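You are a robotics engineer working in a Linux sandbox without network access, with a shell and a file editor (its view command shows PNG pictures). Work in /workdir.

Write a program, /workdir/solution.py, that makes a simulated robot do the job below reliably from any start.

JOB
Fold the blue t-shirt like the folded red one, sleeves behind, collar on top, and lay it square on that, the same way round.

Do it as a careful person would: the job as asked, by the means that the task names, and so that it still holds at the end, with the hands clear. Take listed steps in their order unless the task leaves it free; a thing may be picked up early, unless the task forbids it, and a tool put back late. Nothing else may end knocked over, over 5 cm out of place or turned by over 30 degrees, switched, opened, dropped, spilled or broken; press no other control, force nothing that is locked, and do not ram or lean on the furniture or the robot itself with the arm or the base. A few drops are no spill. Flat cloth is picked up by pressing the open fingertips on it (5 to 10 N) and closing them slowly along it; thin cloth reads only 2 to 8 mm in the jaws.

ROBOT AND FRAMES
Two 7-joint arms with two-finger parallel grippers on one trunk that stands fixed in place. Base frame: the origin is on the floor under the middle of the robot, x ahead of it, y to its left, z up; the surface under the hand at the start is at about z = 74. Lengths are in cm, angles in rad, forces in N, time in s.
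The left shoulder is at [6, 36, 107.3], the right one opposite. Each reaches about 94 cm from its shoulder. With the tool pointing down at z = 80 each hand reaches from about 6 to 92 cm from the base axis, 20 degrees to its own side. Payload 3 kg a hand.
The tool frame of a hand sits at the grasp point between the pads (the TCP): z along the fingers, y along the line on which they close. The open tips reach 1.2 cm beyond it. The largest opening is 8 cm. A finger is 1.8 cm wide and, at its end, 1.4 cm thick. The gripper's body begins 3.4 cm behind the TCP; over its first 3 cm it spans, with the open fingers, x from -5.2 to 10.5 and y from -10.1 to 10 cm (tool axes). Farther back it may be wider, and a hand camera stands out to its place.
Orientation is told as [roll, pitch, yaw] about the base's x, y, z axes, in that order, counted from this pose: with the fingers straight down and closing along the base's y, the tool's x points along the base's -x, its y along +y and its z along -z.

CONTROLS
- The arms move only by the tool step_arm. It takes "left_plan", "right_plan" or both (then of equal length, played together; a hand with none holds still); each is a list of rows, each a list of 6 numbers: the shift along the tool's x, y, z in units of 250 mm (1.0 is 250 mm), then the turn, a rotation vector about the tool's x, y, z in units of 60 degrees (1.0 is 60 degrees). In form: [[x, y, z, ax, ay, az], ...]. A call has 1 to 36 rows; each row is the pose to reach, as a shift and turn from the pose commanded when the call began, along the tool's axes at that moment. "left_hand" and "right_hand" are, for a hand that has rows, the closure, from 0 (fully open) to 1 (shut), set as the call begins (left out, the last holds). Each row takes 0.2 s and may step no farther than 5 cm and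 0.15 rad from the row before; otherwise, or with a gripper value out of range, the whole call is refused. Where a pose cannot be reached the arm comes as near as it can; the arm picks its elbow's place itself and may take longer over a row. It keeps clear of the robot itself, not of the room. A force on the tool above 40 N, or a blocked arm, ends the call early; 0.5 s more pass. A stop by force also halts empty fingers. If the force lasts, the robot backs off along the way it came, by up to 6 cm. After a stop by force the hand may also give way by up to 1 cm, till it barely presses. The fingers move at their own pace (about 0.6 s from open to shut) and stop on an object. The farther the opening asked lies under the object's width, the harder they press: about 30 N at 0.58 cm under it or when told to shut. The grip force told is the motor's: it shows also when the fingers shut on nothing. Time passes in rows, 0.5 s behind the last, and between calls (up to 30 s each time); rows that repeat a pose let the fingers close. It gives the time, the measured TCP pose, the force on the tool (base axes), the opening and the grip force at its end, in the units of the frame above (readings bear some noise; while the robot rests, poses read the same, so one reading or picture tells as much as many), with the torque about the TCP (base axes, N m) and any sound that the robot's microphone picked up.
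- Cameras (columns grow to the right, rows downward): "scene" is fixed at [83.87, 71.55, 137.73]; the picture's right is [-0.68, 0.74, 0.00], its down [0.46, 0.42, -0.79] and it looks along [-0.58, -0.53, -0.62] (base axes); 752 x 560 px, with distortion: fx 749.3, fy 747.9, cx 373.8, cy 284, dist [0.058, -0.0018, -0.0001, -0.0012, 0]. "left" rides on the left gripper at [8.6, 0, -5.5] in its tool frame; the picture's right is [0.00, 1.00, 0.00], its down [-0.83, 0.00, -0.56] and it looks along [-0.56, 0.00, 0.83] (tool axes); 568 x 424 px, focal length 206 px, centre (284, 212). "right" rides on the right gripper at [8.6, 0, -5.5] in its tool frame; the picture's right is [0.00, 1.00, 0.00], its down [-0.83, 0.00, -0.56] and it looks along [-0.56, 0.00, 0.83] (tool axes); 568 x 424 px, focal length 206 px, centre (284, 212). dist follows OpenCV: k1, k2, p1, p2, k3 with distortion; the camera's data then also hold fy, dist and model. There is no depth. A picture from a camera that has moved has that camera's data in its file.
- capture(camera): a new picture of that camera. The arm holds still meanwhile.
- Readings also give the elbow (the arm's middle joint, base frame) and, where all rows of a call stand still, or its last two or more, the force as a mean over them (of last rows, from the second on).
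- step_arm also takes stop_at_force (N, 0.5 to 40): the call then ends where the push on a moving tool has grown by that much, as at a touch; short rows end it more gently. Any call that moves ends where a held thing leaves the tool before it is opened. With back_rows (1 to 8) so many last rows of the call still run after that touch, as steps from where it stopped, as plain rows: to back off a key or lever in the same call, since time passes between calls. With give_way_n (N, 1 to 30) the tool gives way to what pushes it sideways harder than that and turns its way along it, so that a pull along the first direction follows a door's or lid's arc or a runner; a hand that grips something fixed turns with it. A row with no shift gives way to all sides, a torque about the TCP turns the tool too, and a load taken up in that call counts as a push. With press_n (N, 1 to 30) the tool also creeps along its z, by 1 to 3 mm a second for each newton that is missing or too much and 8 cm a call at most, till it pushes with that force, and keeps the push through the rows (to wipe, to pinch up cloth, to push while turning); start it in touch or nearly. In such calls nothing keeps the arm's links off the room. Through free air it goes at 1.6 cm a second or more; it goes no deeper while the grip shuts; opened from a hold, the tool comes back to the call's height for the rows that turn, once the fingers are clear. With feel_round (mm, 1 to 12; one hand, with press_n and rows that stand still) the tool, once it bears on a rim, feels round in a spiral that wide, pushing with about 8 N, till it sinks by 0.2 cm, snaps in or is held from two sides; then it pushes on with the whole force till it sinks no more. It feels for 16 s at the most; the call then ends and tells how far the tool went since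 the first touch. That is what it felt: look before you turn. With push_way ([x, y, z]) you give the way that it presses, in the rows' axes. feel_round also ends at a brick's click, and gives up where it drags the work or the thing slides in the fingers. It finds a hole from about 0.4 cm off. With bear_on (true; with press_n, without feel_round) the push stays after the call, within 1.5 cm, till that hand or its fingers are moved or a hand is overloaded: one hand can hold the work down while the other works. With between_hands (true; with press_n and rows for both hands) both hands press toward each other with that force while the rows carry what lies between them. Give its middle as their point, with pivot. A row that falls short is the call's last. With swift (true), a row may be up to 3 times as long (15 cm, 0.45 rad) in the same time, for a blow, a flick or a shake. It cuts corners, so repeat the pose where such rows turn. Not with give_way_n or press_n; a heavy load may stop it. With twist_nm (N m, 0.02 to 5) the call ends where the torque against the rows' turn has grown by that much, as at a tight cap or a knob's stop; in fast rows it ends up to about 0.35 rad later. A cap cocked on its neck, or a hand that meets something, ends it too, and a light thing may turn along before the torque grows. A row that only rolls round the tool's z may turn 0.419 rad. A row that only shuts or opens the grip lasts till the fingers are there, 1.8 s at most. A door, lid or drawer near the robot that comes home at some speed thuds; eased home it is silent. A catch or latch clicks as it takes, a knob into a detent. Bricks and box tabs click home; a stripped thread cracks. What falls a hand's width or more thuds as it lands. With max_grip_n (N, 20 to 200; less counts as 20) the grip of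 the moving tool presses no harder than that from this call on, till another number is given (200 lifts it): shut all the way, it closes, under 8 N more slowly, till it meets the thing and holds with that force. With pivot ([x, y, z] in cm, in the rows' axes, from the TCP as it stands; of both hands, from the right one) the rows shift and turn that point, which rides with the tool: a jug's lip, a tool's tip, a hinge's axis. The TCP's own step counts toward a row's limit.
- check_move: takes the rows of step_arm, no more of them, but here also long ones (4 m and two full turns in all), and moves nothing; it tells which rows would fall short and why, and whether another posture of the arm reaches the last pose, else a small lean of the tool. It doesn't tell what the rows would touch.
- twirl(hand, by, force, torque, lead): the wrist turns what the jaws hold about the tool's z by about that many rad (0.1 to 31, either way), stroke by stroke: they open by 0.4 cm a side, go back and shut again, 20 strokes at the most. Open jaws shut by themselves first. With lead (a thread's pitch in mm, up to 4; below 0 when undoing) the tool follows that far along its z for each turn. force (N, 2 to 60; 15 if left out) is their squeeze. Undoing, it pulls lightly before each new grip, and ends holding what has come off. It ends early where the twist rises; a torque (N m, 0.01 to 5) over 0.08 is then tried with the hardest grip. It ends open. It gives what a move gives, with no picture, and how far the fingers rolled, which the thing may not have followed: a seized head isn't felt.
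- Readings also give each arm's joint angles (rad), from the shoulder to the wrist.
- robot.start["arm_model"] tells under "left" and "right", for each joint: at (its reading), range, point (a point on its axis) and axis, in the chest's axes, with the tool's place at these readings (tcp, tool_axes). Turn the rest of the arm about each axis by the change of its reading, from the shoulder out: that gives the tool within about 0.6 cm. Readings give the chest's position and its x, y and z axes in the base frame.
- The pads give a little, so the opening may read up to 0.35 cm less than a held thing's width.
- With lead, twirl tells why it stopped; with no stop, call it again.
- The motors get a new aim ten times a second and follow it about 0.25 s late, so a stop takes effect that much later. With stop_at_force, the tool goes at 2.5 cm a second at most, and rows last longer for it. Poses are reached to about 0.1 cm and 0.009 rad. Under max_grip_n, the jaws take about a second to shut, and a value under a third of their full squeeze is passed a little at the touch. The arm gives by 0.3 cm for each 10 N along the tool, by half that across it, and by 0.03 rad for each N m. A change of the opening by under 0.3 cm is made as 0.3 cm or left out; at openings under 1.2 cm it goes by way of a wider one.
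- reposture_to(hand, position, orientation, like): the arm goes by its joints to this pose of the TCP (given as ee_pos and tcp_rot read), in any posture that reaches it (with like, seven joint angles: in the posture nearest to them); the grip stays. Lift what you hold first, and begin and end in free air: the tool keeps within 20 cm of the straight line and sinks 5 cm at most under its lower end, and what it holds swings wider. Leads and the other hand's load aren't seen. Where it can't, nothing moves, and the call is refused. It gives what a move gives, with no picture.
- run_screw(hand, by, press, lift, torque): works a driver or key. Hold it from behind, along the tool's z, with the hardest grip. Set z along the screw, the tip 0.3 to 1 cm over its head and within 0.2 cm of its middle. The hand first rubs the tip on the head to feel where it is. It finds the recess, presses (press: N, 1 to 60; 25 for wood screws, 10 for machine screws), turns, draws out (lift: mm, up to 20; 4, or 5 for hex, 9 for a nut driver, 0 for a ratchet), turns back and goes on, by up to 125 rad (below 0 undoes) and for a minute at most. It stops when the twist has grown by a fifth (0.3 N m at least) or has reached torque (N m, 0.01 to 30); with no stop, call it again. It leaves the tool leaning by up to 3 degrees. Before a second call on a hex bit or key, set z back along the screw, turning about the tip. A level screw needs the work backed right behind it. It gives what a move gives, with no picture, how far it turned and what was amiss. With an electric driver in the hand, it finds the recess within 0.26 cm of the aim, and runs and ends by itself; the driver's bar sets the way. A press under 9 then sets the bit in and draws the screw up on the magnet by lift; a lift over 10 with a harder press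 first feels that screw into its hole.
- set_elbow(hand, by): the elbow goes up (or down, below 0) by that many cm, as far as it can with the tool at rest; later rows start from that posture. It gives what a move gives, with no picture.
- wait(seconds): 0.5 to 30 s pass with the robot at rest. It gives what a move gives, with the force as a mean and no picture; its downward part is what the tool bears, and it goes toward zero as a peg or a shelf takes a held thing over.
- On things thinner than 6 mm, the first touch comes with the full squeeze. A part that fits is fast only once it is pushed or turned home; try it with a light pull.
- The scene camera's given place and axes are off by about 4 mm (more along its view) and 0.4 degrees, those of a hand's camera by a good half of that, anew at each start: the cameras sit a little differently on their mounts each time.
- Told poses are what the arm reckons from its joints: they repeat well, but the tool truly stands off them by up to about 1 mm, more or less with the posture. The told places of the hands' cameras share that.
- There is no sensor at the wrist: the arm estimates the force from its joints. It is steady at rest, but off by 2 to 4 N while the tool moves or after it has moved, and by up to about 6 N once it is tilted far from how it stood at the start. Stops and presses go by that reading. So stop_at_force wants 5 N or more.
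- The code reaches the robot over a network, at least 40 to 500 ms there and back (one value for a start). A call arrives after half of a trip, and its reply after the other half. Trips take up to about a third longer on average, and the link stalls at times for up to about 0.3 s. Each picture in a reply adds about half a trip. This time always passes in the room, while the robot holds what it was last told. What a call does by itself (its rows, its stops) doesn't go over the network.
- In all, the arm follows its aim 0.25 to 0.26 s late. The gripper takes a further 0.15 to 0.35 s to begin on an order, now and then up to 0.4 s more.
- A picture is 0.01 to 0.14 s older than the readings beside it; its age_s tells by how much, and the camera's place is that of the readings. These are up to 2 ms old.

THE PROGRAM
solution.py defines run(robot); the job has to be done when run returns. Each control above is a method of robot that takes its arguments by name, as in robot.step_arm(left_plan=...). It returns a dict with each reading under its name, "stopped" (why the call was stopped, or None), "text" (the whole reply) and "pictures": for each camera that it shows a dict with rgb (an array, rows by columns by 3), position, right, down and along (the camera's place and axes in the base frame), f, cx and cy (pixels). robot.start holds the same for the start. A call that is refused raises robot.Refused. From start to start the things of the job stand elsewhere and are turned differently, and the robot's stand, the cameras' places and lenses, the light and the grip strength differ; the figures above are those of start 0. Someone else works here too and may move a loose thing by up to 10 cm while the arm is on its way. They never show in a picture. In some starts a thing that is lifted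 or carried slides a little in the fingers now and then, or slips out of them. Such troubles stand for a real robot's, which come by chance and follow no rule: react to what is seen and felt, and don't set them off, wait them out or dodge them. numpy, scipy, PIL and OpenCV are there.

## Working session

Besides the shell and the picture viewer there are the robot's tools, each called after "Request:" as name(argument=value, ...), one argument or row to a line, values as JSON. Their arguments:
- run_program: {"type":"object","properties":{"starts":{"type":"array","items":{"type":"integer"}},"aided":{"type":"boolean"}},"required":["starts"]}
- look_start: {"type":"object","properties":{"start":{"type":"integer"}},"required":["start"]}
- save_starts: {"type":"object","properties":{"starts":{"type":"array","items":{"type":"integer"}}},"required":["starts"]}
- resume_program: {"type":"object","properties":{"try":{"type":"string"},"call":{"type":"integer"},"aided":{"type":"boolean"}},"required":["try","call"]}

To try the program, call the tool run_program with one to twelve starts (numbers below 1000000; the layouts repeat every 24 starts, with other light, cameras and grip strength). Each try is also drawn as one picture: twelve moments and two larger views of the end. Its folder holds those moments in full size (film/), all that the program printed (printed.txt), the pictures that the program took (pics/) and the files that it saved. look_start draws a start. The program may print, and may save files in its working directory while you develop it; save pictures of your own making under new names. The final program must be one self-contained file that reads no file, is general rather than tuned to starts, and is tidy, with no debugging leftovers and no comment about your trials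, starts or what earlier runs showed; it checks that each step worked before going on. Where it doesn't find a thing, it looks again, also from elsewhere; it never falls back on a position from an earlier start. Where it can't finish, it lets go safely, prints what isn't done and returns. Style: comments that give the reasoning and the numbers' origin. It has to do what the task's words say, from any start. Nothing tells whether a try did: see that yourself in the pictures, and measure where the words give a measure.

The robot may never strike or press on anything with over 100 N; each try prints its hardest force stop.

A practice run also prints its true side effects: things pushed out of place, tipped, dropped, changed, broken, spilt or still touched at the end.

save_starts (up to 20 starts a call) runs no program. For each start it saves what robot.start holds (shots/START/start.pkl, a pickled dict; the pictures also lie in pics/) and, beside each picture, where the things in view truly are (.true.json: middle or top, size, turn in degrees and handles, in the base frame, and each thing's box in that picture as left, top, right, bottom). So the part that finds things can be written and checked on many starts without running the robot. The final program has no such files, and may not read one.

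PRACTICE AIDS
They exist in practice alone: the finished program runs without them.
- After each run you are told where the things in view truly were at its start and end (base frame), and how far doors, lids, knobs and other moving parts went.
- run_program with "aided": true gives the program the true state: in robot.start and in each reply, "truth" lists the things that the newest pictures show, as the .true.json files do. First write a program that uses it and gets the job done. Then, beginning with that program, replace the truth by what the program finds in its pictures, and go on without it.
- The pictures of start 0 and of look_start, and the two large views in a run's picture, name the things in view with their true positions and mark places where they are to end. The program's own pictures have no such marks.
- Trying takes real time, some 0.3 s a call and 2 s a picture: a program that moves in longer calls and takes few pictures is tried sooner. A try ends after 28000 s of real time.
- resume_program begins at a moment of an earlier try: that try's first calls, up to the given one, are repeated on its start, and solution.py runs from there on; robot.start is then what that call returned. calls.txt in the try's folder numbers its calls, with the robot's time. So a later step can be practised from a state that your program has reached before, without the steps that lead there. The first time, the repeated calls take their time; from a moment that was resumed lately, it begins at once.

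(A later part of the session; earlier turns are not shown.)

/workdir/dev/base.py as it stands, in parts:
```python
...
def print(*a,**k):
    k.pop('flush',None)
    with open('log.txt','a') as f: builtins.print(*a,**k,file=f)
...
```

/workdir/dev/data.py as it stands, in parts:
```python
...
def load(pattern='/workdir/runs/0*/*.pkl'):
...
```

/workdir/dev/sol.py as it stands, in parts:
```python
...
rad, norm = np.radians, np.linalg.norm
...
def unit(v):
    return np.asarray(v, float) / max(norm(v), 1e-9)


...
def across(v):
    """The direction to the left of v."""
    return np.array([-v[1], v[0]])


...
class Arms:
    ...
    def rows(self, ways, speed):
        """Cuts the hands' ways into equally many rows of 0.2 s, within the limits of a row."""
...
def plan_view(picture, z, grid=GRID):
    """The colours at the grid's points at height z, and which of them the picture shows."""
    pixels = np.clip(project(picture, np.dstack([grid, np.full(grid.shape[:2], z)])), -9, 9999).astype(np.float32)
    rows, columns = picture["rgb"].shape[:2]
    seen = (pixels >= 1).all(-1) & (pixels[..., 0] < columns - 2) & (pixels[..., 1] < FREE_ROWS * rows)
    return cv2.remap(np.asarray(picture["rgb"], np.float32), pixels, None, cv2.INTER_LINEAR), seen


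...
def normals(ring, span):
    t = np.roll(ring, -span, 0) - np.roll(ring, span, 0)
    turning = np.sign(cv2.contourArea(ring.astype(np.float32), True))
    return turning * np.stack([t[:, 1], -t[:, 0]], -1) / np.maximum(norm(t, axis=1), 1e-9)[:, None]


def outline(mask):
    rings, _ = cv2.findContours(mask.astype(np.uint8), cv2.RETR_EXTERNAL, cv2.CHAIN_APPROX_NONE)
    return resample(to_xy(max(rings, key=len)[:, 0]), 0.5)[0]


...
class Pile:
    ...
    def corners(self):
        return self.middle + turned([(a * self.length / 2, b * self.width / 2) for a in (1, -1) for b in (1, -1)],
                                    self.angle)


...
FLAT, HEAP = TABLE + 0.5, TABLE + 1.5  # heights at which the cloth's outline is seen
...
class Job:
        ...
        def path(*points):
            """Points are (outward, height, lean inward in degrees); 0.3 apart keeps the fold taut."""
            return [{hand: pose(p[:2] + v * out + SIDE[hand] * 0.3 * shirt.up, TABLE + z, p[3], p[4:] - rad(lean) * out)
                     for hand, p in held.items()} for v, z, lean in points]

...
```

View /tmp/a.png

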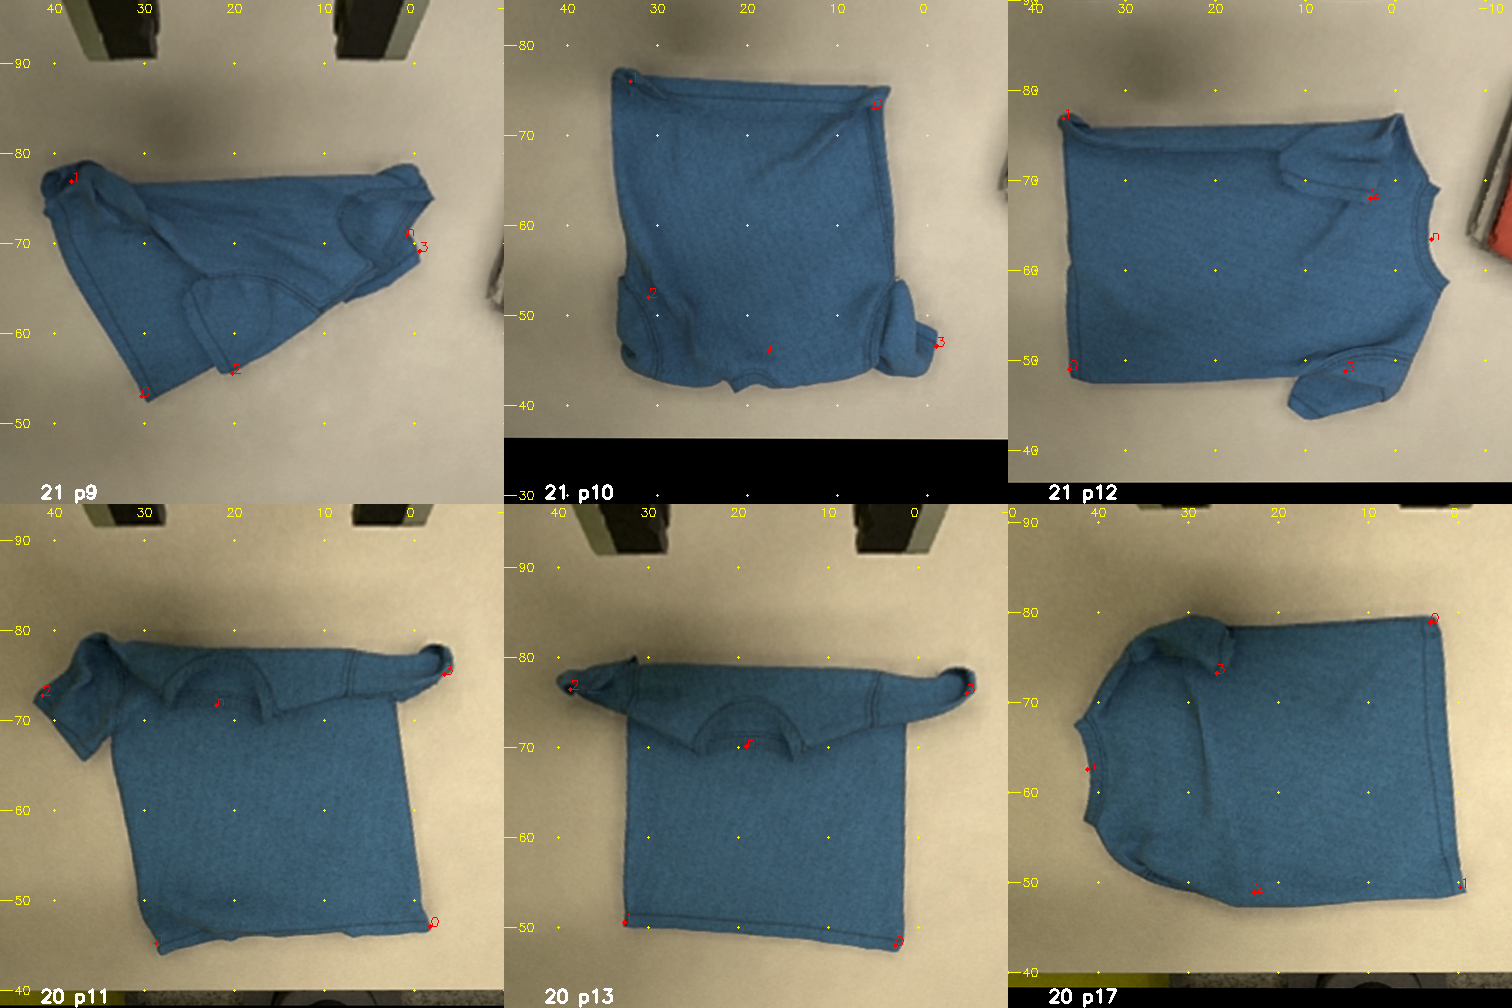

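```bash
cd /workdir; cat > dev/hem.py <<'E'
import sys,pickle; sys.path.insert(0,'/workdir/dev')
from sol import *
def corners_of(ring):
    """Indices of the outline's convex corners."""
    span = 7
    ahead, behind = np.roll(ring, -span, 0) - ring, ring - np.roll(ring, span, 0)
    turn = np.sign(cv2.contourArea(ring.astype(np.float32), True)) * np.arctan2(
        behind[:, 0] * ahead[:, 1] - behind[:, 1] * ahead[:, 0], (behind * ahead).sum(1))
    peak = np.max([np.roll(turn, k) for k in range(-4, 5)], axis=0)
    return np.nonzero((turn == peak) & (turn > rad(45)))[0]
def hems(picture, mask):
    ring = outline(mask); n=len(ring)
    smooth = np.mean([np.roll(ring, k, 0) for k in range(-2, 3)], axis=0)
    depths = np.arange(0.4, 3.3, 0.2)
    light = np.log(plan_view(picture, FLAT, smooth - depths[:, None, None] * normals(ring, 4))[0].sum(2) + 10)
    light = np.mean([np.roll(light, k, 1) for k in range(-4, 5)], axis=0)
    ridge = np.clip(np.minimum(light[:-6], light[6:]) - light[3:-3], -0.02, 0.06)
    seam = ridge[:6].max(0)
    out=[]
    C = corners_of(ring)
    for i in C:
        for j in C:
            idx = np.arange(i, i + (j - i) % n + 1) % n
            chord = ring[j] - ring[i]; L = norm(chord)
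            if 20 < L < 35 and len(idx)*0.5 < 1.35*L:
                bow = abs((ring[idx] - ring[i]) @ across(unit(chord))).max()
                out.append(dict(a=ring[i], b=ring[j], L=L, bow=bow, seam=seam[idx[4:-4]].mean(), share=(seam[idx[4:-4]]>0.025).mean(), prof=light[:, idx[4:-4]].mean(1), best=ridge[:, idx[4:-4]].mean(1)))
    return out
if __name__=='__main__':
    D=pickle.load(open('/tmp/D.pkl','rb')); rows=[]
    for name,p,t,m in D:
        o=np.array(t['own_corners'])[:2,:2]
        for h in hems(p,m):
            e=min(max(norm(h['a']-o[k]),norm(h['b']-o[1-k])) for k in(0,1))
            rows.append((h['seam'],e,name,h))
    rows.sort(key=lambda r:-r[0])
    print(len(rows), sum(r[1]<4.5 for r in rows))
    for s,e,name,h in rows:
        if (e<4.5 and s<0.03) or (e>=4.5 and s>0.018): print('%.3f %.2f err %.1f L %.1f bow %.1f %s'%(s,h['share'],e,h['L'],h['bow'],name),'TRUE' if e<4.5 else '', h['best'].argmax(), '%.3f'%h['best'].max())
    print([ (round(s,3),int(h['best'].argmax())) for s,e,n,h in rows if e<4.5 and s>=.03])
E
python3 dev/hem.py
```

```text
1044 140
0.060 1.00 err 6.9 L 22.8 bow 0.2 007_start16/a3  4 0.050
0.060 1.00 err 6.5 L 22.6 bow 0.6 040_start5/p5  0 0.060
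0.060 1.00 err 6.4 L 22.5 bow 1.1 041_start12/p9  0 0.059
0.060 1.00 err 12.1 L 27.3 bow 1.6 041_start20/p25  0 0.060
0.060 1.00 err 7.0 L 22.8 bow 0.5 041_start23/p9  0 0.057
0.060 1.00 err 5.4 L 24.0 bow 0.3 025_start5/b1  0 0.054
0.060 1.00 err 5.6 L 24.1 bow 0.5 029_start5/p8  0 0.060
0.060 1.00 err 5.2 L 22.1 bow 0.7 041_start2/p26  0 0.060
0.060 1.00 err 5.5 L 24.8 bow 0.7 024_start5/b2l  1 0.045
0.059 1.00 err 5.3 L 23.4 bow 0.4 010_start5/b1l  1 0.057
0.059 1.00 err 5.6 L 23.2 bow 0.5 011_start5/b2l  1 0.052
0.059 1.00 err 8.8 L 20.6 bow 1.6 041_start20/p9  0 0.057
0.059 0.98 err 5.6 L 23.5 bow 0.5 010_start7/b2l  1 0.059
0.058 1.00 err 5.8 L 23.7 bow 0.8 010_start5/b2l  1 0.054
0.058 0.98 err 5.1 L 24.1 bow 0.4 010_start4/b2l  1 0.058
0.057 0.95 err 4.9 L 23.1 bow 0.3 010_start11/b1l  1 0.045
0.057 1.00 err 5.1 L 22.7 bow 0.3 010_start3/b1l  1 0.043
0.056 0.98 err 5.6 L 23.5 bow 0.4 010_start7/b1l  1 0.055
0.055 0.90 err 5.6 L 22.3 bow 0.6 041_start19/p13  0 0.037
0.054 0.92 err 7.0 L 26.3 bow 5.8 041_start20/p10  3 0.029
0.054 0.91 err 4.7 L 25.1 bow 0.4 010_start16/b1l  2 0.054
0.054 0.90 err 8.6 L 29.3 bow 5.2 041_start12/p13  0 0.048
0.053 0.91 err 5.0 L 24.2 bow 0.8 010_start1/b1l  1 0.049
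0.053 0.89 err 8.8 L 21.9 bow 3.3 041_start12/p13  0 0.045
0.053 0.95 err 9.3 L 25.2 bow 6.7 041_start14/p20  1 0.024
0.052 0.89 err 4.9 L 28.3 bow 2.6 041_start2/p22  1 0.051
0.052 0.91 err 10.3 L 26.7 bow 2.8 041_start20/p24  4 0.025
0.050 0.87 err 4.6 L 26.5 bow 5.7 008_start8/b2r  5 0.022
0.049 0.90 err 27.4 L 23.8 bow 2.8 018_start1/a3  1 0.028
0.049 0.85 err 5.8 L 30.4 bow 3.8 029_start2/p13  2 0.020
0.048 0.89 err 29.1 L 29.8 bow 2.9 018_start1/a3  1 0.025
0.048 0.77 err 4.9 L 24.5 bow 1.9 008_start16/b2r  4 0.045
0.047 0.83 err 4.7 L 29.3 bow 4.1 007_start16/a3  4 0.037
0.046 0.82 err 6.0 L 21.3 bow 2.8 012_start6/b2r  0 0.028
0.045 0.80 err 5.4 L 23.5 bow 0.5 010_start6/b2l  0 0.037
0.045 0.76 err 27.8 L 27.7 bow 2.5 011_start5/b1l  5 0.023
0.044 0.76 err 6.2 L 23.8 bow 0.8 010_start10/b1l  0 0.040
0.044 0.82 err 29.4 L 31.1 bow 1.4 018_start1/b1r  6 0.028
0.044 0.72 err 5.6 L 24.1 bow 0.6 010_start6/b1l  0 0.036
0.043 0.78 err 30.2 L 31.2 bow 0.7 007_start17/a3  1 0.009
0.043 0.79 err 23.0 L 24.6 bow 2.2 018_start1/b1r  6 0.035
0.043 0.80 err 11.4 L 25.3 bow 6.9 041_start14/p19  0 0.033
0.043 0.72 err 10.3 L 25.5 bow 4.6 041_start12/p19  0 0.037
0.042 0.80 err 40.7 L 28.2 bow 2.7 041_start18/p13  0 0.009
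0.042 0.78 err 24.6 L 25.6 bow 3.4 018_start1/b2l  1 0.010
0.040 0.71 err 32.5 L 32.7 bow 5.0 041_start23/p12  2 0.025
0.039 0.72 err 24.5 L 25.9 bow 3.3 018_start1/b1l  6 0.015
0.039 0.68 err 11.4 L 28.9 bow 6.3 041_start20/p12  0 0.033
0.039 0.70 err 6.3 L 22.7 bow 0.6 041_start23/p15  1 0.032
0.039 0.71 err 31.5 L 31.3 bow 2.9 041_start21/p11  2 0.016
0.039 0.66 err 10.4 L 25.1 bow 7.3 041_start21/p21  0 0.026
0.038 0.69 err 10.6 L 28.6 bow 5.7 041_start21/p17  0 0.030
0.037 0.71 err 43.0 L 25.2 bow 2.9 029_start5/p7  1 0.025
0.037 0.57 err 23.2 L 26.7 bow 7.0 041_start12/p20  1 0.029
0.037 0.78 err 36.3 L 26.0 bow 2.7 008_start16/a3  1 0.020
0.037 0.78 err 26.5 L 26.0 bow 2.6 009_start6/a2  2 0.024
0.037 0.61 err 24.7 L 22.0 bow 3.0 041_start21/p6  0 0.031
0.037 0.59 err 43.6 L 25.1 bow 2.7 010_start11/b1l  2 0.023
0.036 0.62 err 10.6 L 21.5 bow 4.0 041_start20/p12  1 0.030
0.036 0.59 err 17.5 L 29.4 bow 6.2 041_start12/p22  0 0.026
0.035 0.72 err 30.9 L 31.1 bow 3.1 041_start14/p13  1 0.017
0.035 0.64 err 29.5 L 25.8 bow 4.4 041_start23/p12  2 0.023
0.035 0.61 err 34.7 L 34.4 bow 3.2 006_start19/a3  3 0.016
0.035 0.56 err 43.8 L 22.3 bow 2.6 010_start10/a3  0 0.025
0.035 0.67 err 43.4 L 24.4 bow 3.1 010_start16/a3  2 0.020
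0.034 0.75 err 41.2 L 29.2 bow 3.3 041_start19/p11  2 0.019
0.034 0.69 err 20.8 L 23.2 bow 4.3 041_start11/p6  1 0.008
0.034 0.62 err 10.7 L 27.6 bow 5.2 041_start21/p18  0 0.027
0.034 0.72 err 30.4 L 24.7 bow 2.7 009_start11/a2  2 0.018
0.033 0.57 err 43.5 L 24.7 bow 2.3 010_start11/a3  1 0.020
0.032 0.51 err 29.8 L 27.2 bow 1.7 007_start16/a3  5 0.009
0.032 0.58 err 43.7 L 27.3 bow 5.7 010_start1/a3  0 0.009
0.032 0.67 err 29.0 L 25.0 bow 2.8 041_start8/p7  1 0.017
0.032 0.57 err 43.7 L 23.0 bow 2.0 010_start1/a3  0 0.019
0.032 0.61 err 40.0 L 27.3 bow 1.9 041_start2/p8  4 0.013
0.032 0.54 err 43.8 L 23.2 bow 3.3 010_start10/b1l  0 0.024
0.032 0.58 err 28.3 L 29.2 bow 5.4 008_start8/a3  1 0.002
0.032 0.50 err 41.3 L 24.9 bow 2.3 041_start0/p20  0 0.016
0.032 0.56 err 42.7 L 20.3 bow 2.3 041_start19/p11  1 0.029
0.032 0.46 err 43.8 L 24.9 bow 3.4 010_start16/b1l  2 0.020
0.031 0.65 err 36.7 L 25.8 bow 1.9 041_start14/p19  3 0.010
0.031 0.61 err 21.0 L 23.3 bow 4.2 041_start11/p8  3 0.010
0.031 0.46 err 38.8 L 27.5 bow 2.9 008_start13/b2r  0 0.018
0.031 0.79 err 43.6 L 20.4 bow 0.9 041_start19/p11  3 0.021
0.031 0.58 err 40.2 L 23.7 bow 3.5 041_start19/p13  1 0.013
0.031 0.47 err 29.1 L 21.0 bow 4.9 041_start14/p11  1 0.020
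0.031 0.66 err 5.0 L 23.2 bow 1.7 018_start5/c1  0 0.022
0.031 0.49 err 38.1 L 23.9 bow 2.3 018_start5/a3  0 0.016
0.031 0.57 err 5.7 L 23.6 bow 0.2 010_start8/b1l  0 0.024
0.030 0.59 err 7.1 L 21.8 bow 4.0 041_start14/p17  2 0.014
0.030 0.54 err 38.3 L 30.8 bow 4.6 007_start13/a3  1 0.022
0.030 0.59 err 29.5 L 31.0 bow 2.2 041_start21/p10  0 0.011
0.030 0.58 err 29.9 L 29.6 bow 6.4 007_start20/a3  0 0.003
0.030 0.48 err 29.8 L 31.7 bow 1.8 007_start16/a3  5 0.006
0.030 0.63 err 34.2 L 30.0 bow 5.7 008_start16/b2r  1 0.011
0.030 0.55 err 44.1 L 23.6 bow 2.5 010_start1/b1l  0 0.010
0.030 0.48 err 37.3 L 25.4 bow 2.8 012_start6/b2l  1 0.011
0.030 0.56 err 28.3 L 27.8 bow 3.4 041_start21/p10  0 0.011
0.029 0.64 err 37.3 L 26.9 bow 3.4 008_start16/b2r  1 0.009
0.029 0.49 err 30.3 L 28.2 bow 1.9 009_start6/a3  3 0.016
0.029 0.50 err 32.4 L 32.2 bow 6.0 041_start14/p18  1 0.013
0.029 0.61 err 40.5 L 29.1 bow 3.5 010_start10/b1l  0 0.010
0.029 0.57 err 25.9 L 25.7 bow 2.9 010_start11/b1l  0 0.010
0.029 0.57 err 27.2 L 30.4 bow 2.5 041_start21/p18  0 0.021
0.028 0.57 err 30.0 L 25.9 bow 3.0 008_start9/a2  1 0.019
0.028 0.62 err 1.0 L 24.4 bow 5.9 008_start8/b2l TRUE 2 0.023
0.028 0.56 err 36.5 L 24.7 bow 2.5 008_start8/a3  1 0.000
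0.028 0.54 err 44.4 L 24.3 bow 3.1 010_start2/b1l  0 0.007
0.028 0.59 err 39.6 L 26.6 bow 3.5 041_start21/p17  0 0.007
0.028 0.55 err 41.2 L 31.1 bow 3.2 041_start2/p11  2 0.009
0.028 0.56 err 30.0 L 26.6 bow 2.5 008_start2/a2  1 0.012
0.028 0.63 err 28.9 L 23.3 bow 4.9 007_start14/a2  3 0.013
0.028 0.42 err 43.4 L 23.4 bow 2.1 010_start5/a3  0 0.013
0.028 0.54 err 14.3 L 30.7 bow 5.3 041_start20/p9  0 0.022
0.028 0.54 err 26.5 L 29.7 bow 5.2 041_start11/p6  3 0.006
0.028 0.48 err 42.6 L 24.7 bow 2.5 010_start5/a3  0 0.010
0.028 0.60 err 27.2 L 29.6 bow 5.1 008_start8/b2r  1 0.007
0.028 0.46 err 27.3 L 27.3 bow 2.8 008_start6/a2  1 0.010
0.028 0.55 err 42.6 L 23.8 bow 2.7 010_start11/a3  1 0.016
0.028 0.46 err 44.1 L 23.6 bow 2.4 010_start2/a3  0 0.016
0.027 0.45 err 14.7 L 21.9 bow 3.8 041_start12/p22  0 0.014
0.027 0.58 err 30.0 L 26.1 bow 4.2 010_start11/a2  2 0.008
0.027 0.42 err 31.9 L 31.8 bow 4.4 041_start19/p11  3 0.009
0.027 0.49 err 5.2 L 32.0 bow 6.3 041_start8/p6  0 0.022
0.027 0.49 err 26.5 L 29.7 bow 5.1 041_start11/p8  3 0.004
0.027 0.51 err 1.0 L 27.8 bow 0.9 006_start9/a3 TRUE 0 0.022
0.027 0.57 err 29.0 L 25.2 bow 2.6 008_start8/b2r  0 0.004
0.027 0.46 err 38.4 L 34.8 bow 5.7 010_start6/b1l  1 0.011
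0.027 0.38 err 38.7 L 25.8 bow 2.4 041_start0/p18  0 0.014
0.027 0.46 err 26.7 L 28.0 bow 1.9 041_start19/p9  0 0.002
0.027 0.48 err 30.0 L 26.9 bow 2.7 008_start16/a2  2 0.018
0.027 0.48 err 29.7 L 30.3 bow 4.9 008_start16/a3  2 0.009
0.027 0.46 err 28.6 L 30.8 bow 5.3 041_start14/p24  1 0.005
0.027 0.43 err 36.2 L 26.2 bow 4.7 008_start16/b2l  0 0.016
0.026 0.32 err 41.3 L 20.8 bow 6.9 041_start0/p20  5 0.020
0.026 0.56 err 26.5 L 23.4 bow 2.3 041_start11/p6  3 0.004
0.026 0.49 err 43.0 L 29.4 bow 8.8 029_start5/p7  1 0.014
0.026 0.42 err 35.5 L 29.4 bow 7.4 008_start16/b2l  0 0.016
0.026 0.46 err 42.6 L 29.1 bow 7.8 010_start11/a3  1 0.005
0.026 0.42 err 32.8 L 32.8 bow 3.5 007_start10/a2  0 0.007
0.026 0.50 err 43.8 L 26.8 bow 8.4 010_start10/a3  0 0.011
0.026 0.47 err 2.6 L 25.3 bow 1.8 006_start21/a3 TRUE 0 0.019
0.026 0.54 err 19.6 L 34.9 bow 2.3 041_start12/p20  4 0.009
0.026 0.53 err 28.9 L 27.7 bow 4.9 010_start6/a2  2 0.011
0.026 0.56 err 30.3 L 28.4 bow 2.4 041_start20/p25  2 0.008
0.026 0.39 err 42.0 L 24.6 bow 2.4 041_start0/p18  0 0.012
0.026 0.46 err 28.3 L 30.9 bow 2.9 041_start21/p17  0 0.019
0.026 0.50 err 12.8 L 27.3 bow 6.9 041_start18/p13  0 0.018
0.026 0.44 err 30.2 L 25.9 bow 2.8 029_start5/p6  1 0.006
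0.026 0.50 err 40.1 L 25.3 bow 2.7 010_start9/b1l  0 0.012
0.026 0.46 err 42.1 L 28.9 bow 8.4 041_start21/p12  0 0.011
0.026 0.41 err 33.2 L 33.5 bow 4.3 041_start18/p12  1 0.006
0.026 0.39 err 32.8 L 32.2 bow 5.8 041_start21/p16  0 0.022
0.026 0.48 err 28.3 L 21.0 bow 3.8 008_start8/a3  3 0.011
0.026 0.49 err 33.5 L 33.7 bow 6.5 009_start6/a3  1 0.013
0.026 0.37 err 29.2 L 25.5 bow 3.0 008_start8/b2l  0 0.010
0.026 0.47 err 28.6 L 30.1 bow 2.4 041_start20/p12  0 0.022
0.026 0.29 err 34.7 L 34.6 bow 2.8 007_start13/a2  3 0.014
0.026 0.33 err 30.3 L 31.0 bow 6.4 007_start3/a3  0 0.017
0.026 0.43 err 26.5 L 23.3 bow 2.4 041_start11/p8  2 0.003
0.025 0.38 err 30.1 L 28.4 bow 5.9 009_start2/a3  3 0.020
0.025 0.52 err 38.0 L 30.9 bow 2.5 007_start9/a3  0 0.012
0.025 0.38 err 34.2 L 32.8 bow 4.9 041_start2/p11  0 0.004
0.025 0.52 err 30.2 L 29.9 bow 6.3 041_start12/p12  2 0.009
0.025 0.57 err 35.4 L 35.0 bow 1.7 010_start1/a3  1 0.009
0.025 0.43 err 29.6 L 26.6 bow 4.6 010_start1/a2  1 0.011
0.025 0.43 err 43.7 L 25.2 bow 2.2 010_start16/a3  2 0.017
0.025 0.50 err 5.6 L 22.3 bow 2.3 041_start14/p9  7 0.010
0.025 0.59 err 5.5 L 22.7 bow 4.0 041_start18/p10  3 0.003
0.025 0.51 err 31.0 L 25.6 bow 2.6 041_start23/p13  3 0.018
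0.025 0.38 err 30.6 L 26.2 bow 2.7 008_start18/a2  2 0.018
0.025 0.48 err 30.7 L 26.9 bow 2.4 008_start13/a2  2 0.016
0.025 0.54 err 5.0 L 30.1 bow 0.9 007_start17/a3  7 0.006
0.024 0.35 err 43.7 L 25.3 bow 2.4 010_start8/a3  0 0.016
0.024 0.43 err 25.4 L 32.3 bow 5.7 007_start16/a3  5 0.005
0.024 0.44 err 29.2 L 24.3 bow 3.7 006_start19/a3  3 0.019
0.024 0.48 err 27.1 L 27.8 bow 4.3 025_start5/b1  1 0.010
0.024 0.43 err 29.6 L 28.8 bow 5.2 008_start9/a3  0 0.008
0.024 0.42 err 18.6 L 22.9 bow 5.2 041_start7/p9  0 0.006
0.024 0.46 err 10.8 L 27.3 bow 0.9 041_start0/p31  5 0.021
0.024 0.51 err 34.8 L 30.4 bow 3.3 008_start8/a3  0 0.010
0.024 0.40 err 33.8 L 32.2 bow 4.9 041_start2/p9  1 0.003
0.024 0.43 err 30.2 L 21.4 bow 3.7 029_start5/p6  1 0.010
0.024 0.40 err 25.3 L 23.8 bow 3.9 041_start14/p14  3 0.008
0.024 0.34 err 29.1 L 29.7 bow 5.6 008_start8/b2l  0 0.009
0.024 0.49 err 29.0 L 20.3 bow 3.4 006_start6/a3  4 0.013
0.024 0.35 err 32.5 L 32.8 bow 3.4 018_start5/a2  3 0.012
0.024 0.30 err 30.8 L 26.9 bow 3.4 010_start3/a2  2 0.017
0.024 0.45 err 1.1 L 31.2 bow 0.4 010_start2/a3 TRUE 4 0.010
0.024 0.33 err 29.6 L 26.6 bow 2.9 010_start10/a2  3 0.018
0.024 0.38 err 0.2 L 29.4 bow 0.6 041_start23/p12 TRUE 0 0.011
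0.024 0.48 err 36.8 L 24.5 bow 7.3 018_start1/b2l  0 -0.002
0.023 0.38 err 28.4 L 29.0 bow 3.5 024_start5/b1l  1 0.012
0.023 0.38 err 39.7 L 25.3 bow 2.7 010_start5/b1l  0 0.007
0.023 0.50 err 30.0 L 20.9 bow 4.2 008_start9/a2  2 0.016
0.023 0.35 err 40.1 L 24.5 bow 2.9 010_start11/b1l  2 0.017
0.023 0.37 err 42.8 L 28.5 bow 3.3 010_start10/a3  0 0.005
0.023 0.44 err 2.8 L 29.6 bow 1.2 041_start0/p18 TRUE 1 0.002
0.023 0.41 err 44.1 L 27.9 bow 6.2 010_start1/b1l  0 0.008
0.023 0.38 err 33.2 L 33.2 bow 5.2 010_start5/a2  1 0.008
0.023 0.48 err 30.6 L 30.7 bow 3.4 041_start12/p21  1 0.007
0.023 0.50 err 4.0 L 30.7 bow 0.5 009_start2/a3 TRUE 8 0.002
0.023 0.28 err 33.8 L 33.7 bow 6.4 009_start10/a3  2 0.015
0.023 0.35 err 26.7 L 22.5 bow 3.5 008_start6/a2  1 0.010
0.023 0.49 err 28.2 L 28.8 bow 3.5 024_start5/b2l  1 0.017
0.023 0.35 err 30.2 L 30.2 bow 4.4 041_start14/p12  1 0.013
0.023 0.41 err 19.9 L 20.2 bow 2.9 010_start6/c1  1 0.007
0.023 0.42 err 39.6 L 27.7 bow 3.1 025_start5/b1  0 0.009
0.023 0.41 err 43.2 L 28.2 bow 4.3 041_start14/p18  1 0.012
0.023 0.41 err 26.7 L 22.7 bow 3.1 041_start19/p9  0 0.005
0.023 0.42 err 28.8 L 30.9 bow 2.9 008_start8/a3  1 0.003
0.023 0.54 err 22.1 L 22.4 bow 1.0 041_start14/p17  1 0.016
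0.023 0.35 err 41.3 L 29.3 bow 7.9 041_start0/p20  0 0.011
0.023 0.41 err 33.3 L 31.3 bow 2.0 041_start0/p17  2 0.013
0.023 0.48 err 29.7 L 27.4 bow 2.2 010_start9/a3  3 0.018
0.023 0.34 err 31.1 L 30.8 bow 3.6 007_start4/a2  5 0.007
0.022 0.36 err 38.1 L 29.0 bow 5.5 011_start5/b1r  0 0.010
0.022 0.38 err 30.0 L 26.6 bow 3.0 010_start7/a2  1 0.015
0.022 0.42 err 13.6 L 29.8 bow 6.9 041_start12/p11  5 -0.000
0.022 0.36 err 39.0 L 30.4 bow 3.5 008_start9/b2r  0 0.017
0.022 0.53 err 27.5 L 21.2 bow 4.0 041_start2/p21  2 0.005
0.022 0.42 err 36.6 L 30.2 bow 3.0 008_start16/a3  1 0.004
0.022 0.37 err 33.7 L 33.3 bow 2.2 041_start0/p19  1 0.001
0.022 0.51 err 30.0 L 31.4 bow 3.4 006_start10/a3  1 0.007
0.022 0.44 err 4.8 L 22.5 bow 0.3 010_start2/b1l  0 0.012
0.022 0.45 err 43.5 L 24.1 bow 2.9 011_start5/b1l  2 0.015
0.022 0.41 err 36.7 L 25.2 bow 2.7 008_start18/a3  0 0.013
0.022 0.47 err 25.4 L 21.9 bow 4.3 007_start20/a3  4 0.005
0.022 0.45 err 43.6 L 22.9 bow 2.4 041_start23/p13  1 0.004
0.022 0.47 err 14.0 L 34.6 bow 4.8 041_start23/p11  0 0.010
0.022 0.50 err 14.0 L 33.3 bow 5.3 041_start23/p11  0 0.009
0.022 0.36 err 27.6 L 27.6 bow 2.8 010_start16/b2l  2 0.014
0.022 0.45 err 30.0 L 22.6 bow 3.6 008_start2/a2  1 0.010
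0.022 0.48 err 28.3 L 29.2 bow 3.4 010_start5/b1l  1 0.012
0.022 0.39 err 40.8 L 25.9 bow 2.5 010_start16/b1l  1 0.015
0.022 0.37 err 28.4 L 28.5 bow 3.2 010_start5/b2l  1 0.009
0.022 0.52 err 32.2 L 23.5 bow 4.0 041_start14/p27  1 0.002
0.021 0.48 err 34.3 L 33.7 bow 4.5 041_start2/p7  2 0.001
0.021 0.50 err 30.7 L 30.7 bow 3.4 041_start2/p23  2 0.013
0.021 0.41 err 27.2 L 33.9 bow 3.2 041_start20/p10  0 0.010
0.021 0.38 err 33.9 L 33.2 bow 1.3 041_start21/p9  0 0.005
0.021 0.45 err 43.7 L 24.0 bow 2.4 010_start5/b1l  0 0.010
0.021 0.34 err 5.7 L 21.3 bow 1.3 041_start2/p11  0 0.011
0.021 0.45 err 36.7 L 25.0 bow 7.3 018_start1/b1l  0 0.007
0.021 0.33 err 37.4 L 30.1 bow 2.8 008_start3/a3  1 0.008
0.021 0.43 err 34.3 L 34.2 bow 4.8 006_start1/a3  1 0.002
0.021 0.35 err 27.5 L 27.3 bow 2.4 010_start9/b1l  3 0.014
0.021 0.42 err 41.9 L 29.5 bow 2.7 041_start2/p9  0 0.007
0.021 0.47 err 37.5 L 27.6 bow 4.4 011_start5/b2l  0 0.012
0.021 0.36 err 12.7 L 25.5 bow 1.4 041_start21/p6  0 0.006
0.021 0.38 err 30.6 L 29.9 bow 5.0 008_start3/a3  2 0.004
0.021 0.42 err 13.3 L 22.4 bow 4.2 010_start6/c1  1 -0.003
0.021 0.31 err 22.1 L 31.7 bow 3.6 041_start14/p21  1 0.006
0.021 0.38 err 43.5 L 20.7 bow 2.0 041_start21/p11  4 0.004
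0.021 0.43 err 1.1 L 29.4 bow 1.3 041_start20/p11 TRUE 0 0.012
0.021 0.43 err 43.8 L 23.9 bow 3.1 024_start5/b1l  2 0.009
0.021 0.43 err 27.9 L 28.4 bow 3.5 011_start5/b1l  1 0.007
0.021 0.49 err 9.8 L 27.6 bow 4.6 041_start2/p20  0 0.015
0.021 0.37 err 30.7 L 29.1 bow 5.7 008_start18/a3  0 0.006
0.021 0.27 err 33.2 L 31.1 bow 3.8 041_start23/p11  1 0.007
0.021 0.38 err 37.1 L 29.3 bow 3.3 008_start9/a3  0 0.013
0.021 0.38 err 28.6 L 21.4 bow 0.5 041_start20/p12  0 0.016
0.021 0.33 err 0.7 L 29.6 bow 0.5 010_start9/a3 TRUE 0 0.021
0.021 0.37 err 38.9 L 26.6 bow 5.2 024_start5/b1r  4 0.002
0.021 0.33 err 41.2 L 24.8 bow 2.4 010_start6/b1l  1 0.013
0.021 0.32 err 40.1 L 29.5 bow 7.9 010_start11/b1l  2 0.007
0.021 0.37 err 43.0 L 30.0 bow 4.5 029_start5/p7  1 0.007
0.021 0.28 err 37.0 L 30.0 bow 3.5 008_start3/a3  1 0.015
0.020 0.33 err 30.8 L 30.9 bow 3.6 008_start13/a3  2 0.011
0.020 0.37 err 24.6 L 24.5 bow 3.6 041_start14/p18  7 0.004
0.020 0.50 err 7.7 L 25.0 bow 5.8 018_start5/c1  0 0.013
0.020 0.36 err 35.1 L 34.1 bow 4.9 007_start9/a2  3 0.003
0.020 0.35 err 42.6 L 29.2 bow 6.1 010_start5/a3  0 0.002
0.020 0.33 err 36.7 L 22.4 bow 6.0 018_start1/b1l  4 0.006
0.020 0.30 err 30.6 L 21.7 bow 4.6 008_start18/a2  2 0.016
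0.020 0.30 err 29.1 L 24.4 bow 3.2 007_start10/a2  2 -0.001
0.020 0.36 err 43.6 L 23.7 bow 3.0 010_start9/b1l  0 0.012
0.020 0.40 err 26.1 L 25.8 bow 6.8 007_start13/a3  1 0.000
0.020 0.38 err 27.9 L 26.2 bow 3.2 012_start6/b2l  2 0.013
0.020 0.38 err 30.7 L 22.0 bow 3.3 008_start13/a2  2 0.009
0.020 0.35 err 27.3 L 20.5 bow 3.4 007_start17/a3  5 0.001
0.020 0.40 err 2.8 L 29.3 bow 2.5 041_start0/p17 TRUE 0 0.012
0.020 0.28 err 29.8 L 29.3 bow 7.5 010_start11/a2  8 0.008
0.020 0.34 err 27.0 L 27.1 bow 3.0 010_start7/b2l  1 0.014
0.020 0.45 err 17.4 L 30.6 bow 4.9 041_start7/p9  6 0.010
0.020 0.33 err 31.0 L 31.2 bow 4.8 006_start14/a3  3 0.006
0.020 0.46 err 25.4 L 25.7 bow 0.6 041_start7/p6  0 0.007
0.020 0.33 err 29.1 L 29.8 bow 2.3 008_start8/b2l  0 -0.002
0.020 0.40 err 27.7 L 27.5 bow 3.0 008_start1/a2  2 0.012
0.020 0.44 err 26.6 L 23.2 bow 2.0 041_start2/p7  3 0.006
0.020 0.29 err 26.3 L 29.0 bow 5.7 008_start9/b2r  1 0.015
0.019 0.32 err 30.6 L 27.4 bow 4.7 010_start5/a2  3 0.008
0.019 0.30 err 29.9 L 28.3 bow 3.4 010_start5/a3  1 0.010
0.019 0.33 err 30.5 L 23.4 bow 4.9 010_start2/a2  1 0.005
0.019 0.26 err 29.8 L 27.2 bow 3.2 010_start5/a3  3 0.001
0.019 0.31 err 27.8 L 30.8 bow 3.6 008_start13/b2r  2 0.007
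0.019 0.36 err 29.8 L 27.9 bow 2.8 007_start14/a2  6 0.000
0.019 0.35 err 28.0 L 26.3 bow 2.0 018_start5/a2  1 0.004
0.019 0.45 err 29.6 L 24.5 bow 2.6 009_start10/a2  2 0.008
0.019 0.30 err 30.1 L 28.8 bow 6.4 008_start3/a3  0 0.015
0.019 0.37 err 43.4 L 30.1 bow 2.3 041_start7/p12  1 0.011
0.019 0.32 err 28.4 L 22.2 bow 2.8 041_start0/p17  1 0.012
0.019 0.34 err 30.5 L 27.8 bow 2.4 029_start2/p9  0 0.004
0.019 0.45 err 7.9 L 28.2 bow 5.0 041_start18/p27  0 0.010
0.019 0.23 err 33.7 L 33.6 bow 3.3 041_start23/p6  1 0.010
0.019 0.46 err 41.7 L 25.4 bow 2.8 010_start9/a3  0 0.012
0.019 0.26 err 32.9 L 33.3 bow 3.1 029_start5/p6  3 0.000
0.019 0.38 err 29.8 L 29.9 bow 5.0 041_start2/p21  0 0.008
0.019 0.32 err 38.7 L 27.7 bow 4.3 041_start2/p26  1 0.005
0.019 0.34 err 31.5 L 33.1 bow 3.5 018_start1/b1l  5 0.004
0.019 0.32 err 43.7 L 29.0 bow 6.9 010_start16/a3  2 0.013
0.019 0.40 err 40.1 L 28.7 bow 7.2 010_start9/b1l  0 0.004
0.019 0.45 err 28.3 L 27.1 bow 3.7 041_start2/p7  0 0.007
0.019 0.24 err 43.7 L 30.0 bow 8.2 010_start8/a3  0 0.005
0.019 0.33 err 37.3 L 30.1 bow 8.5 012_start6/b2l  1 0.001
0.018 0.35 err 27.2 L 31.4 bow 2.8 008_start8/b2r  0 0.005
0.018 0.33 err 44.0 L 23.9 bow 2.4 010_start8/a3  0 0.013
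0.018 0.29 err 28.3 L 21.2 bow 0.5 041_start21/p17  1 0.010
0.018 0.36 err 28.9 L 29.3 bow 4.2 029_start5/p8  2 0.010
0.018 0.22 err 27.5 L 25.2 bow 2.4 041_start0/p20  2 0.004
0.018 0.33 err 30.0 L 21.7 bow 4.4 008_start16/a2  2 0.010
0.018 0.38 err 28.1 L 28.8 bow 3.4 011_start5/b2l  0 0.011
0.018 0.29 err 43.2 L 25.0 bow 2.9 010_start1/a3  0 0.007
0.018 0.35 err 30.3 L 30.8 bow 3.5 008_start16/a3  4 0.009
0.018 0.28 err 23.2 L 22.0 bow 0.7 041_start14/p19  8 0.003
0.018 0.33 err 29.1 L 27.1 bow 4.1 010_start9/a2  2 0.013
0.018 0.25 err 29.1 L 29.6 bow 4.0 040_start5/p5  1 0.007
0.018 0.31 err 32.6 L 31.9 bow 3.8 006_start16/a3  8 0.003
0.018 0.33 err 39.2 L 28.6 bow 4.1 010_start16/b2l  1 0.010
0.018 0.29 err 39.7 L 29.3 bow 6.2 010_start5/b1l  2 0.002
0.018 0.34 err 1.0 L 28.3 bow 1.0 007_start17/a2 TRUE 0 0.008
0.016 0.42 err 2.5 L 27.3 bow 2.1 018_start1/a3 TRUE 8 0.019
0.016 0.32 err 1.0 L 28.5 bow 0.6 041_start21/p12 TRUE 0 0.012
0.014 0.32 err 1.9 L 25.2 bow 1.5 041_start14/p12 TRUE 0 -0.004
0.013 0.09 err 0.7 L 30.8 bow 0.3 010_start8/a3 TRUE 5 0.004
0.011 0.34 err 2.8 L 30.8 bow 0.7 007_start3/a3 TRUE 8 0.041
0.009 0.15 err 1.5 L 29.4 bow 0.8 041_start7/p14 TRUE 3 0.001
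0.005 0.00 err 1.1 L 28.2 bow 0.8 041_start7/p12 TRUE 0 -0.002
0.003 0.00 err 3.5 L 30.1 bow 2.8 006_start3/a3 TRUE 5 -0.002
0.003 0.05 err 3.3 L 21.6 bow 3.3 041_start20/p21 TRUE 6 -0.007
0.002 0.21 err 3.6 L 23.0 bow 2.5 018_start1/c1 TRUE 7 0.017
0.002 0.05 err 4.1 L 30.1 bow 3.0 006_start6/a3 TRUE 7 -0.001
-0.004 0.00 err 1.6 L 27.7 bow 1.0 041_start19/p10 TRUE 8 -0.004
-0.012 0.00 err 2.1 L 29.5 bow 0.8 041_start7/p13 TRUE 8 -0.007
[(np.float32(0.06), 2), (np.float32(0.06), 1), (np.float32(0.06), 1), (np.float32(0.06), 0), (np.float32(0.06), 0), (np.float32(0.06), 0), (np.float32(0.06), 0), (np.float32(0.06), 0), (np.float32(0.06), 4), (np.float32(0.06), 1), (np.float32(0.06), 4), (np.float32(0.06), 1), (np.float32(0.06), 0), (np.float32(0.06), 1), (np.float32(0.06), 1), (np.float32(0.06), 4), (np.float32(0.06), 0), (np.float32(0.06), 0), (np.float32(0.06), 1), (np.float32(0.06), 1), (np.float32(0.06), 0), (np.float32(0.06), 1), (np.float32(0.06), 0), (np.float32(0.06), 0), (np.float32(0.06), 0), (np.float32(0.06), 0), (np.float32(0.06), 1), (np.float32(0.06), 0), (np.float32(0.06), 1), (np.float32(0.06), 0), (np.float32(0.06), 1), (np.float32(0.06), 0), (np.float32(0.06), 3), (np.float32(0.06), 0), (np.float32(0.06), 0), (np.float32(0.06), 0), (np.float32(0.06), 1), (np.float32(0.06), 0), (np.float32(0.06), 0), (np.float32(0.06), 1), (np.float32(0.06), 1), (np.float32(0.06), 0), (np.float32(0.06), 0), (np.float32(0.06), 1), (np.float32(0.06), 0), (np.float32(0.06), 0), (np.float32(0.06), 0), (np.float32(0.06), 0), (np.float32(0.06), 0), (np.float32(0.06), 0), (np.float32(0.06), 0), (np.float32(0.06), 4), (np.float32(0.06), 0), (np.float32(0.06), 0), (np.float32(0.06), 0), (np.float32(0.06), 1), (np.float32(0.06), 3), (np.float32(0.06), 0), (np.float32(0.06), 0), (np.float32(0.06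), 1), (np.float32(0.06), 0), (np.float32(0.06), 0), (np.float32(0.06), 2), (np.float32(0.059), 0), (np.float32(0.059), 0), (np.float32(0.059), 1), (np.float32(0.059), 0), (np.float32(0.059), 1), (np.float32(0.059), 0), (np.float32(0.058), 0), (np.float32(0.058), 0), (np.float32(0.058), 0), (np.float32(0.058), 5), (np.float32(0.057), 0), (np.float32(0.057), 0), (np.float32(0.057), 0), (np.float32(0.056), 0), (np.float32(0.056), 4), (np.float32(0.056), 0), (np.float32(0.056), 2), (np.float32(0.056), 3), (np.float32(0.055), 0), (np.float32(0.054), 0), (np.float32(0.054), 0), (np.float32(0.054), 1), (np.float32(0.054), 0), (np.float32(0.053), 0), (np.float32(0.053), 2), (np.float32(0.052), 2), (np.float32(0.051), 5), (np.float32(0.05), 0), (np.float32(0.05), 1), (np.float32(0.05), 0), (np.float32(0.046), 0), (np.float32(0.046), 0), (np.float32(0.044), 0), (np.float32(0.043), 0), (np.float32(0.043), 0), (np.float32(0.043), 1), (np.float32(0.043), 0), (np.float32(0.042), 5), (np.float32(0.041), 0), (np.float32(0.041), 0), (np.float32(0.039), 3), (np.float32(0.039), 0), (np.float32(0.039), 0), (np.float32(0.039), 0), (np.float32(0.038), 1), (np.float32(0.037), 1), (np.float32(0.036), 0), (np.float32(0.036), 0), (np.float32(0.035), 3), (np.float32(0.034), 0), (np.float32(0.034), 4), (np.float32(0.031), 0), (np.float32(0.03), 0)]
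```

```bash
cd /workdir; cat dev/chain.py | head -60; python3 - <<'E'
import pickle,glob
s=pickle.load(open(glob.glob('/workdir/shots/*/start.pkl')[0],'rb'))
for h in('left','right'):
  m=s['arm_model'][h]; print(h,[ (j['range']) for j in (m['joints'] if 'joints' in m else m)] if isinstance(m,dict) and 'joints' in m else str(m)[:900])
E
grep -B6 -A1 -m2 "SETBACK" runs/041_start23/log.txt | cut -c1-200;  grep -B3 -m1 "SETBACK" runs/041_start8/log.txt | cut -c1-250; grep -B4 -m1 "SETBACK" runs/041_start12/log.txt | cut -c1-200; head -c 600 runs/041_start8/printed.txt
```

```text
import numpy as np
def sim(pts,par,T,ground=True,L=22.7,N=10,mu=.7,dt=.003,every=1):
    # pts: B x K x 2 ; par: B x 6 (delay,t1,t2,c1,c2,bend)
    B,K,_=pts.shape; delay,t1,t2,c1,c2,kb=[par[:,i] for i in range(6)]
    x=np.zeros((B,N+1,2)); x[:,:,0]=pts[:,:1,0]; x[:,:,1]=pts[:,:1,1]-np.arange(N+1)*L/N; v=np.zeros_like(x)
    f=pts[:,0].copy(); g=f.copy(); out=[]; b=np.arange(B)
    for k in range(int(T/dt)):
        t=np.clip((k*dt-delay)/.2,0,K-1.0001); i=t.astype(int); aim=pts[b,i]+(t-i)[:,None]*(pts[b,i+1]-pts[b,i])
        f+=(aim-f)*(dt/t1)[:,None]; g+=(f-g)*(dt/t2)[:,None]
        d=np.gradient(x,axis=1); d/=np.linalg.norm(d,axis=2)[...,None]; n=np.stack([-d[...,1],d[...,0]],-1); vn=(v*n).sum(2)
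        v[...,1]-=981*dt; v-=dt*n*(vn*(c1[:,None]+c2[:,None]*abs(vn)/100))[...,None]
        cu=x[:,2:]+x[:,:-2]-2*x[:,1:-1]; a=cu*(kb*dt)[:,None,None]; v[:,1:-1]+=2*a; v[:,2:]-=a; v[:,:-2]-=a
        p=x+v*dt; p[:,0]=g
        for it in range(4):
            for s in (0,1):
                e=p[:,s+1::2]-p[:,s:-1:2]; c=e*(1-L/N/np.linalg.norm(e,axis=2))[...,None]; w=np.full((1,e.shape[1],1),.5)
                if s==0: w[0,0]=0
                p[:,s:-1:2]+=w*c; p[:,s+1::2]-=(1-w)*c
        if ground:
            pen=np.maximum(.5-p[...,1],0); p[...,1]+=pen; sl=p[...,0]-x[...,0]; p[...,0]-=np.sign(sl)*np.minimum(abs(sl),mu*pen)
        v=(p-x)/dt; x=p
        if k%every==0: out.append(x.copy())
    return np.array(out)
def cem(cost,m,s,lo,hi,n=160,it=12,seed=0):
    r=np.random.default_rng(seed); m=np.array(m,float); s=np.array(s,float)
    for _ in range(it):
        X=np.clip(m+s*r.normal(size=(n,len(m))),lo,hi); c=cost(X); e=X[np.argsort(c)[:n//8]]; m=e.mean(0); s=e.std(0)*1.1+1e-4
    return m,np.sort(c)[0]
if __name__=='__main__':
    D=[([54,68],.7,.115,np.array([69.4,67.4,67.9,71.3,73.4,72.5,70,68.8,69.8])-2.8),([44,58,72],.9,.125,np.array([77.8,70.8,71.4,75.6,78,76.7,73.9,72.8,74])-3.1)]
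    def cost(X,pr=False):
        c=0
        for xs,t0,d,y in D:
            pts=np.tile(np.c_[xs,np.zeros(len(xs))],(len(X),1,1)); o=sim(pts,X,2.1,False)[:,:,-1,0]
            i=((t0+d*np.arange(9))[None]+X[:,6:7])/.003; q=o[i.astype(int),np.arange(len(X))[:,None]]; c=c+((q-y)**2).sum(1)
            if pr: print(q.round(1),y,'peak',o.max()-xs[-1],o.argmax()*.003)
        return c
    for seed in (0,1,2):
        m,c=cem(cost,[.08,.1,.08,1,3,300,0],[.05,.05,.05,1,3,300,.03],[0,.01,.01,0,0,0,-.05],[.25,.3,.3,8,30,3000,.08],seed=seed); print(m.round(3).tolist(),c); cost(m[None],True)
left {'at': [0.08098, -0.07854, 0.09826, 2.26334, 0.00942, 0.95592, 0.17314], 'range': [[-2.86234, 2.86234], [-1.72788, 1.72788], [-2.86234, 2.86234], [0.10472, 3.03687], [-2.86234, 2.86234], [-0.57596, 3.12414], [-3.64774, 2.07694]], 'point': [[6.0, 36.0, 0.0], [6.0, 36.0, 0.0], [3.53, 36.2, 31.5], [11.62, 34.73, 32.15], [47.2, 28.42, 16.75], [47.2, 28.42, 16.75], [55.87, 26.9, 6.06]], 'axis': [[0.0, 0.0, -1.0], [0.081, 0.9967, 0.0], [0.0782, -0.0064, -0.9969], [0.178, 0.984, 0.0077], [-0.8049, 0.1411, 0.5765], [0.1726, 0.985, 0.0], [-0.0004, 0.0001, 1.0]], 'slides': [False, False, False, False, False, False, False], 'tcp': [55.87, 26.9, -3.94], 'tool_axes': [[-1.0, 0.0004, -0.0004], [0.0004, 1.0, -0.0001], [0.0004, -0.0001, -1.0]]}
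right {'at': [0.10315, -0.11798, 0.05603, 2.11761, 0.00733, 1.14232, 0.15568], 'range': [[-2.86234, 2.86234], [-1.72788, 1.72788], [-2.86234, 2.86234], [0.10472, 3.03687], [-2.86234, 2.86234], [-0.57596, 3.12414], [-3.64774, 2.07694]], 'point': [[6.0, -36.0, 0.0], [6.0, -36.0, 0.0], [2.3, -36.38, 31.38], [10.39, -35.08, 32.35], [48.27, -29.07, 23.88], [48.27, -29.07, 23.88], [56.96, -27.71, 13.17]], 'axis': [[0.0, 0.0, 1.0], [-0.103, 0.9947, 0.0], [-0.117, -0.0121, 0.9931], [-0.1581, 0.9874, -0.0066], [0.8983, 0.1411, -0.416], [-0.1551, 0.9879, 0.0001], [-0.0005, 0.0, -1.0]], 'slides': [False, False, False, False, False, False, False], 'tcp': [56.95, -27.71, 3.17], 'tool_axes': [[-1.0, 0.0, 0.0005], [0.0, 1.0, 0.0], [-0.0005, 0.0, -1.0]]}
   neckline 0.085
fold
   pinch L[82.6, 9.9, 75.6] y-2 l[10, 0] w0.31 R[52.7, 11.5, 75.7] y-2 l[15, -1] w0.39
p9 left t 124.8 top 76.5 own [[48.2, 32.6, 75.5], [49.1, 16.8, 74.1], [79.9, 20.2, 74.1], [83.9, 32.0, 75.3]] neck [89.6, 16.7, 75.1]
   folded -1 8.12
   L [14.4, 19.0, 17.7, 16.2, 15.6, 15.5, 15.4, 15.5, 15.4, 15.7] R [8.3, 8.2, 8.1, 8.2, 8.1, 8.0, 8.2, 8.0, 8.2, 7.8] origin [89.7, 16.5] -1.91 end 43.24
SETBACK an arm fell short ['fold', '_fold_under', 'fold_under', 'hover', 'fly', 'go']
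clear_hands
SETBACK an arm fell short ['run', 'clear_hands', 'park', 'fly', 'go']
SETBACK an arm fell short ['<module>', 'run', 'run', 'clear_hands', 'go']
p7 left t 104.0 top 78.6 own [[84.1, 4.6, 74.4], [56.3, -2.1, 74.3], [54.5, 28.6, 74.1], [85.3, 24.9, 74.6]] neck [61.2, 33.3, 74.1]
   fit [63.2, 42.7] 100.67 area 1023.62 stray 6.25 hem/col/sides/sh [1.0, 0.0, 0.6, 0.8, 0.0, 0.0]
lay_by_hem
SETBACK an arm fell short ['lay_by_hem', 'take_two', 'hover', 'fly', 'go']
   pinch L[80.1, 9.1, 75.5] y-2 l[4, 0] w0.31 R[50.1, 10.4, 75.7] y-2 l[15, -1] w0.28
p9 left t 131.2 top 76.1 own [[46.5, 30.6, 75.3], [46.3, 14.2, 74.2], [78.6, 20.5, 74.2], [78.6, 39.2, 74.8]] neck [86.3, 16.2, 75.4]
   folded -1 8.32
   L [14.4, 21.2, 23.0, 20.5, 16.1, 15.7, 15.5, 15.4, 15.0, 14.8] R [8.7, 8.6, 8.4, 8.6, 8.7, 8.6, 8.5, 8.7, 8.8, 8.9] origin [86.9, 15.5] -2.01 end 43.16
SETBACK stopped (right hand): the arm was blocked; the commanded pose is now the measured one ['fold', '_fold_under', 'fold_under', 'hover', 'fly']
Setback: an arm fell short
Setback: an arm fell short
Setback: an arm fell short
Setback: an arm fell short
Setback: an arm fell short
Setback: an arm fell short
Not done: an arm fell short
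```

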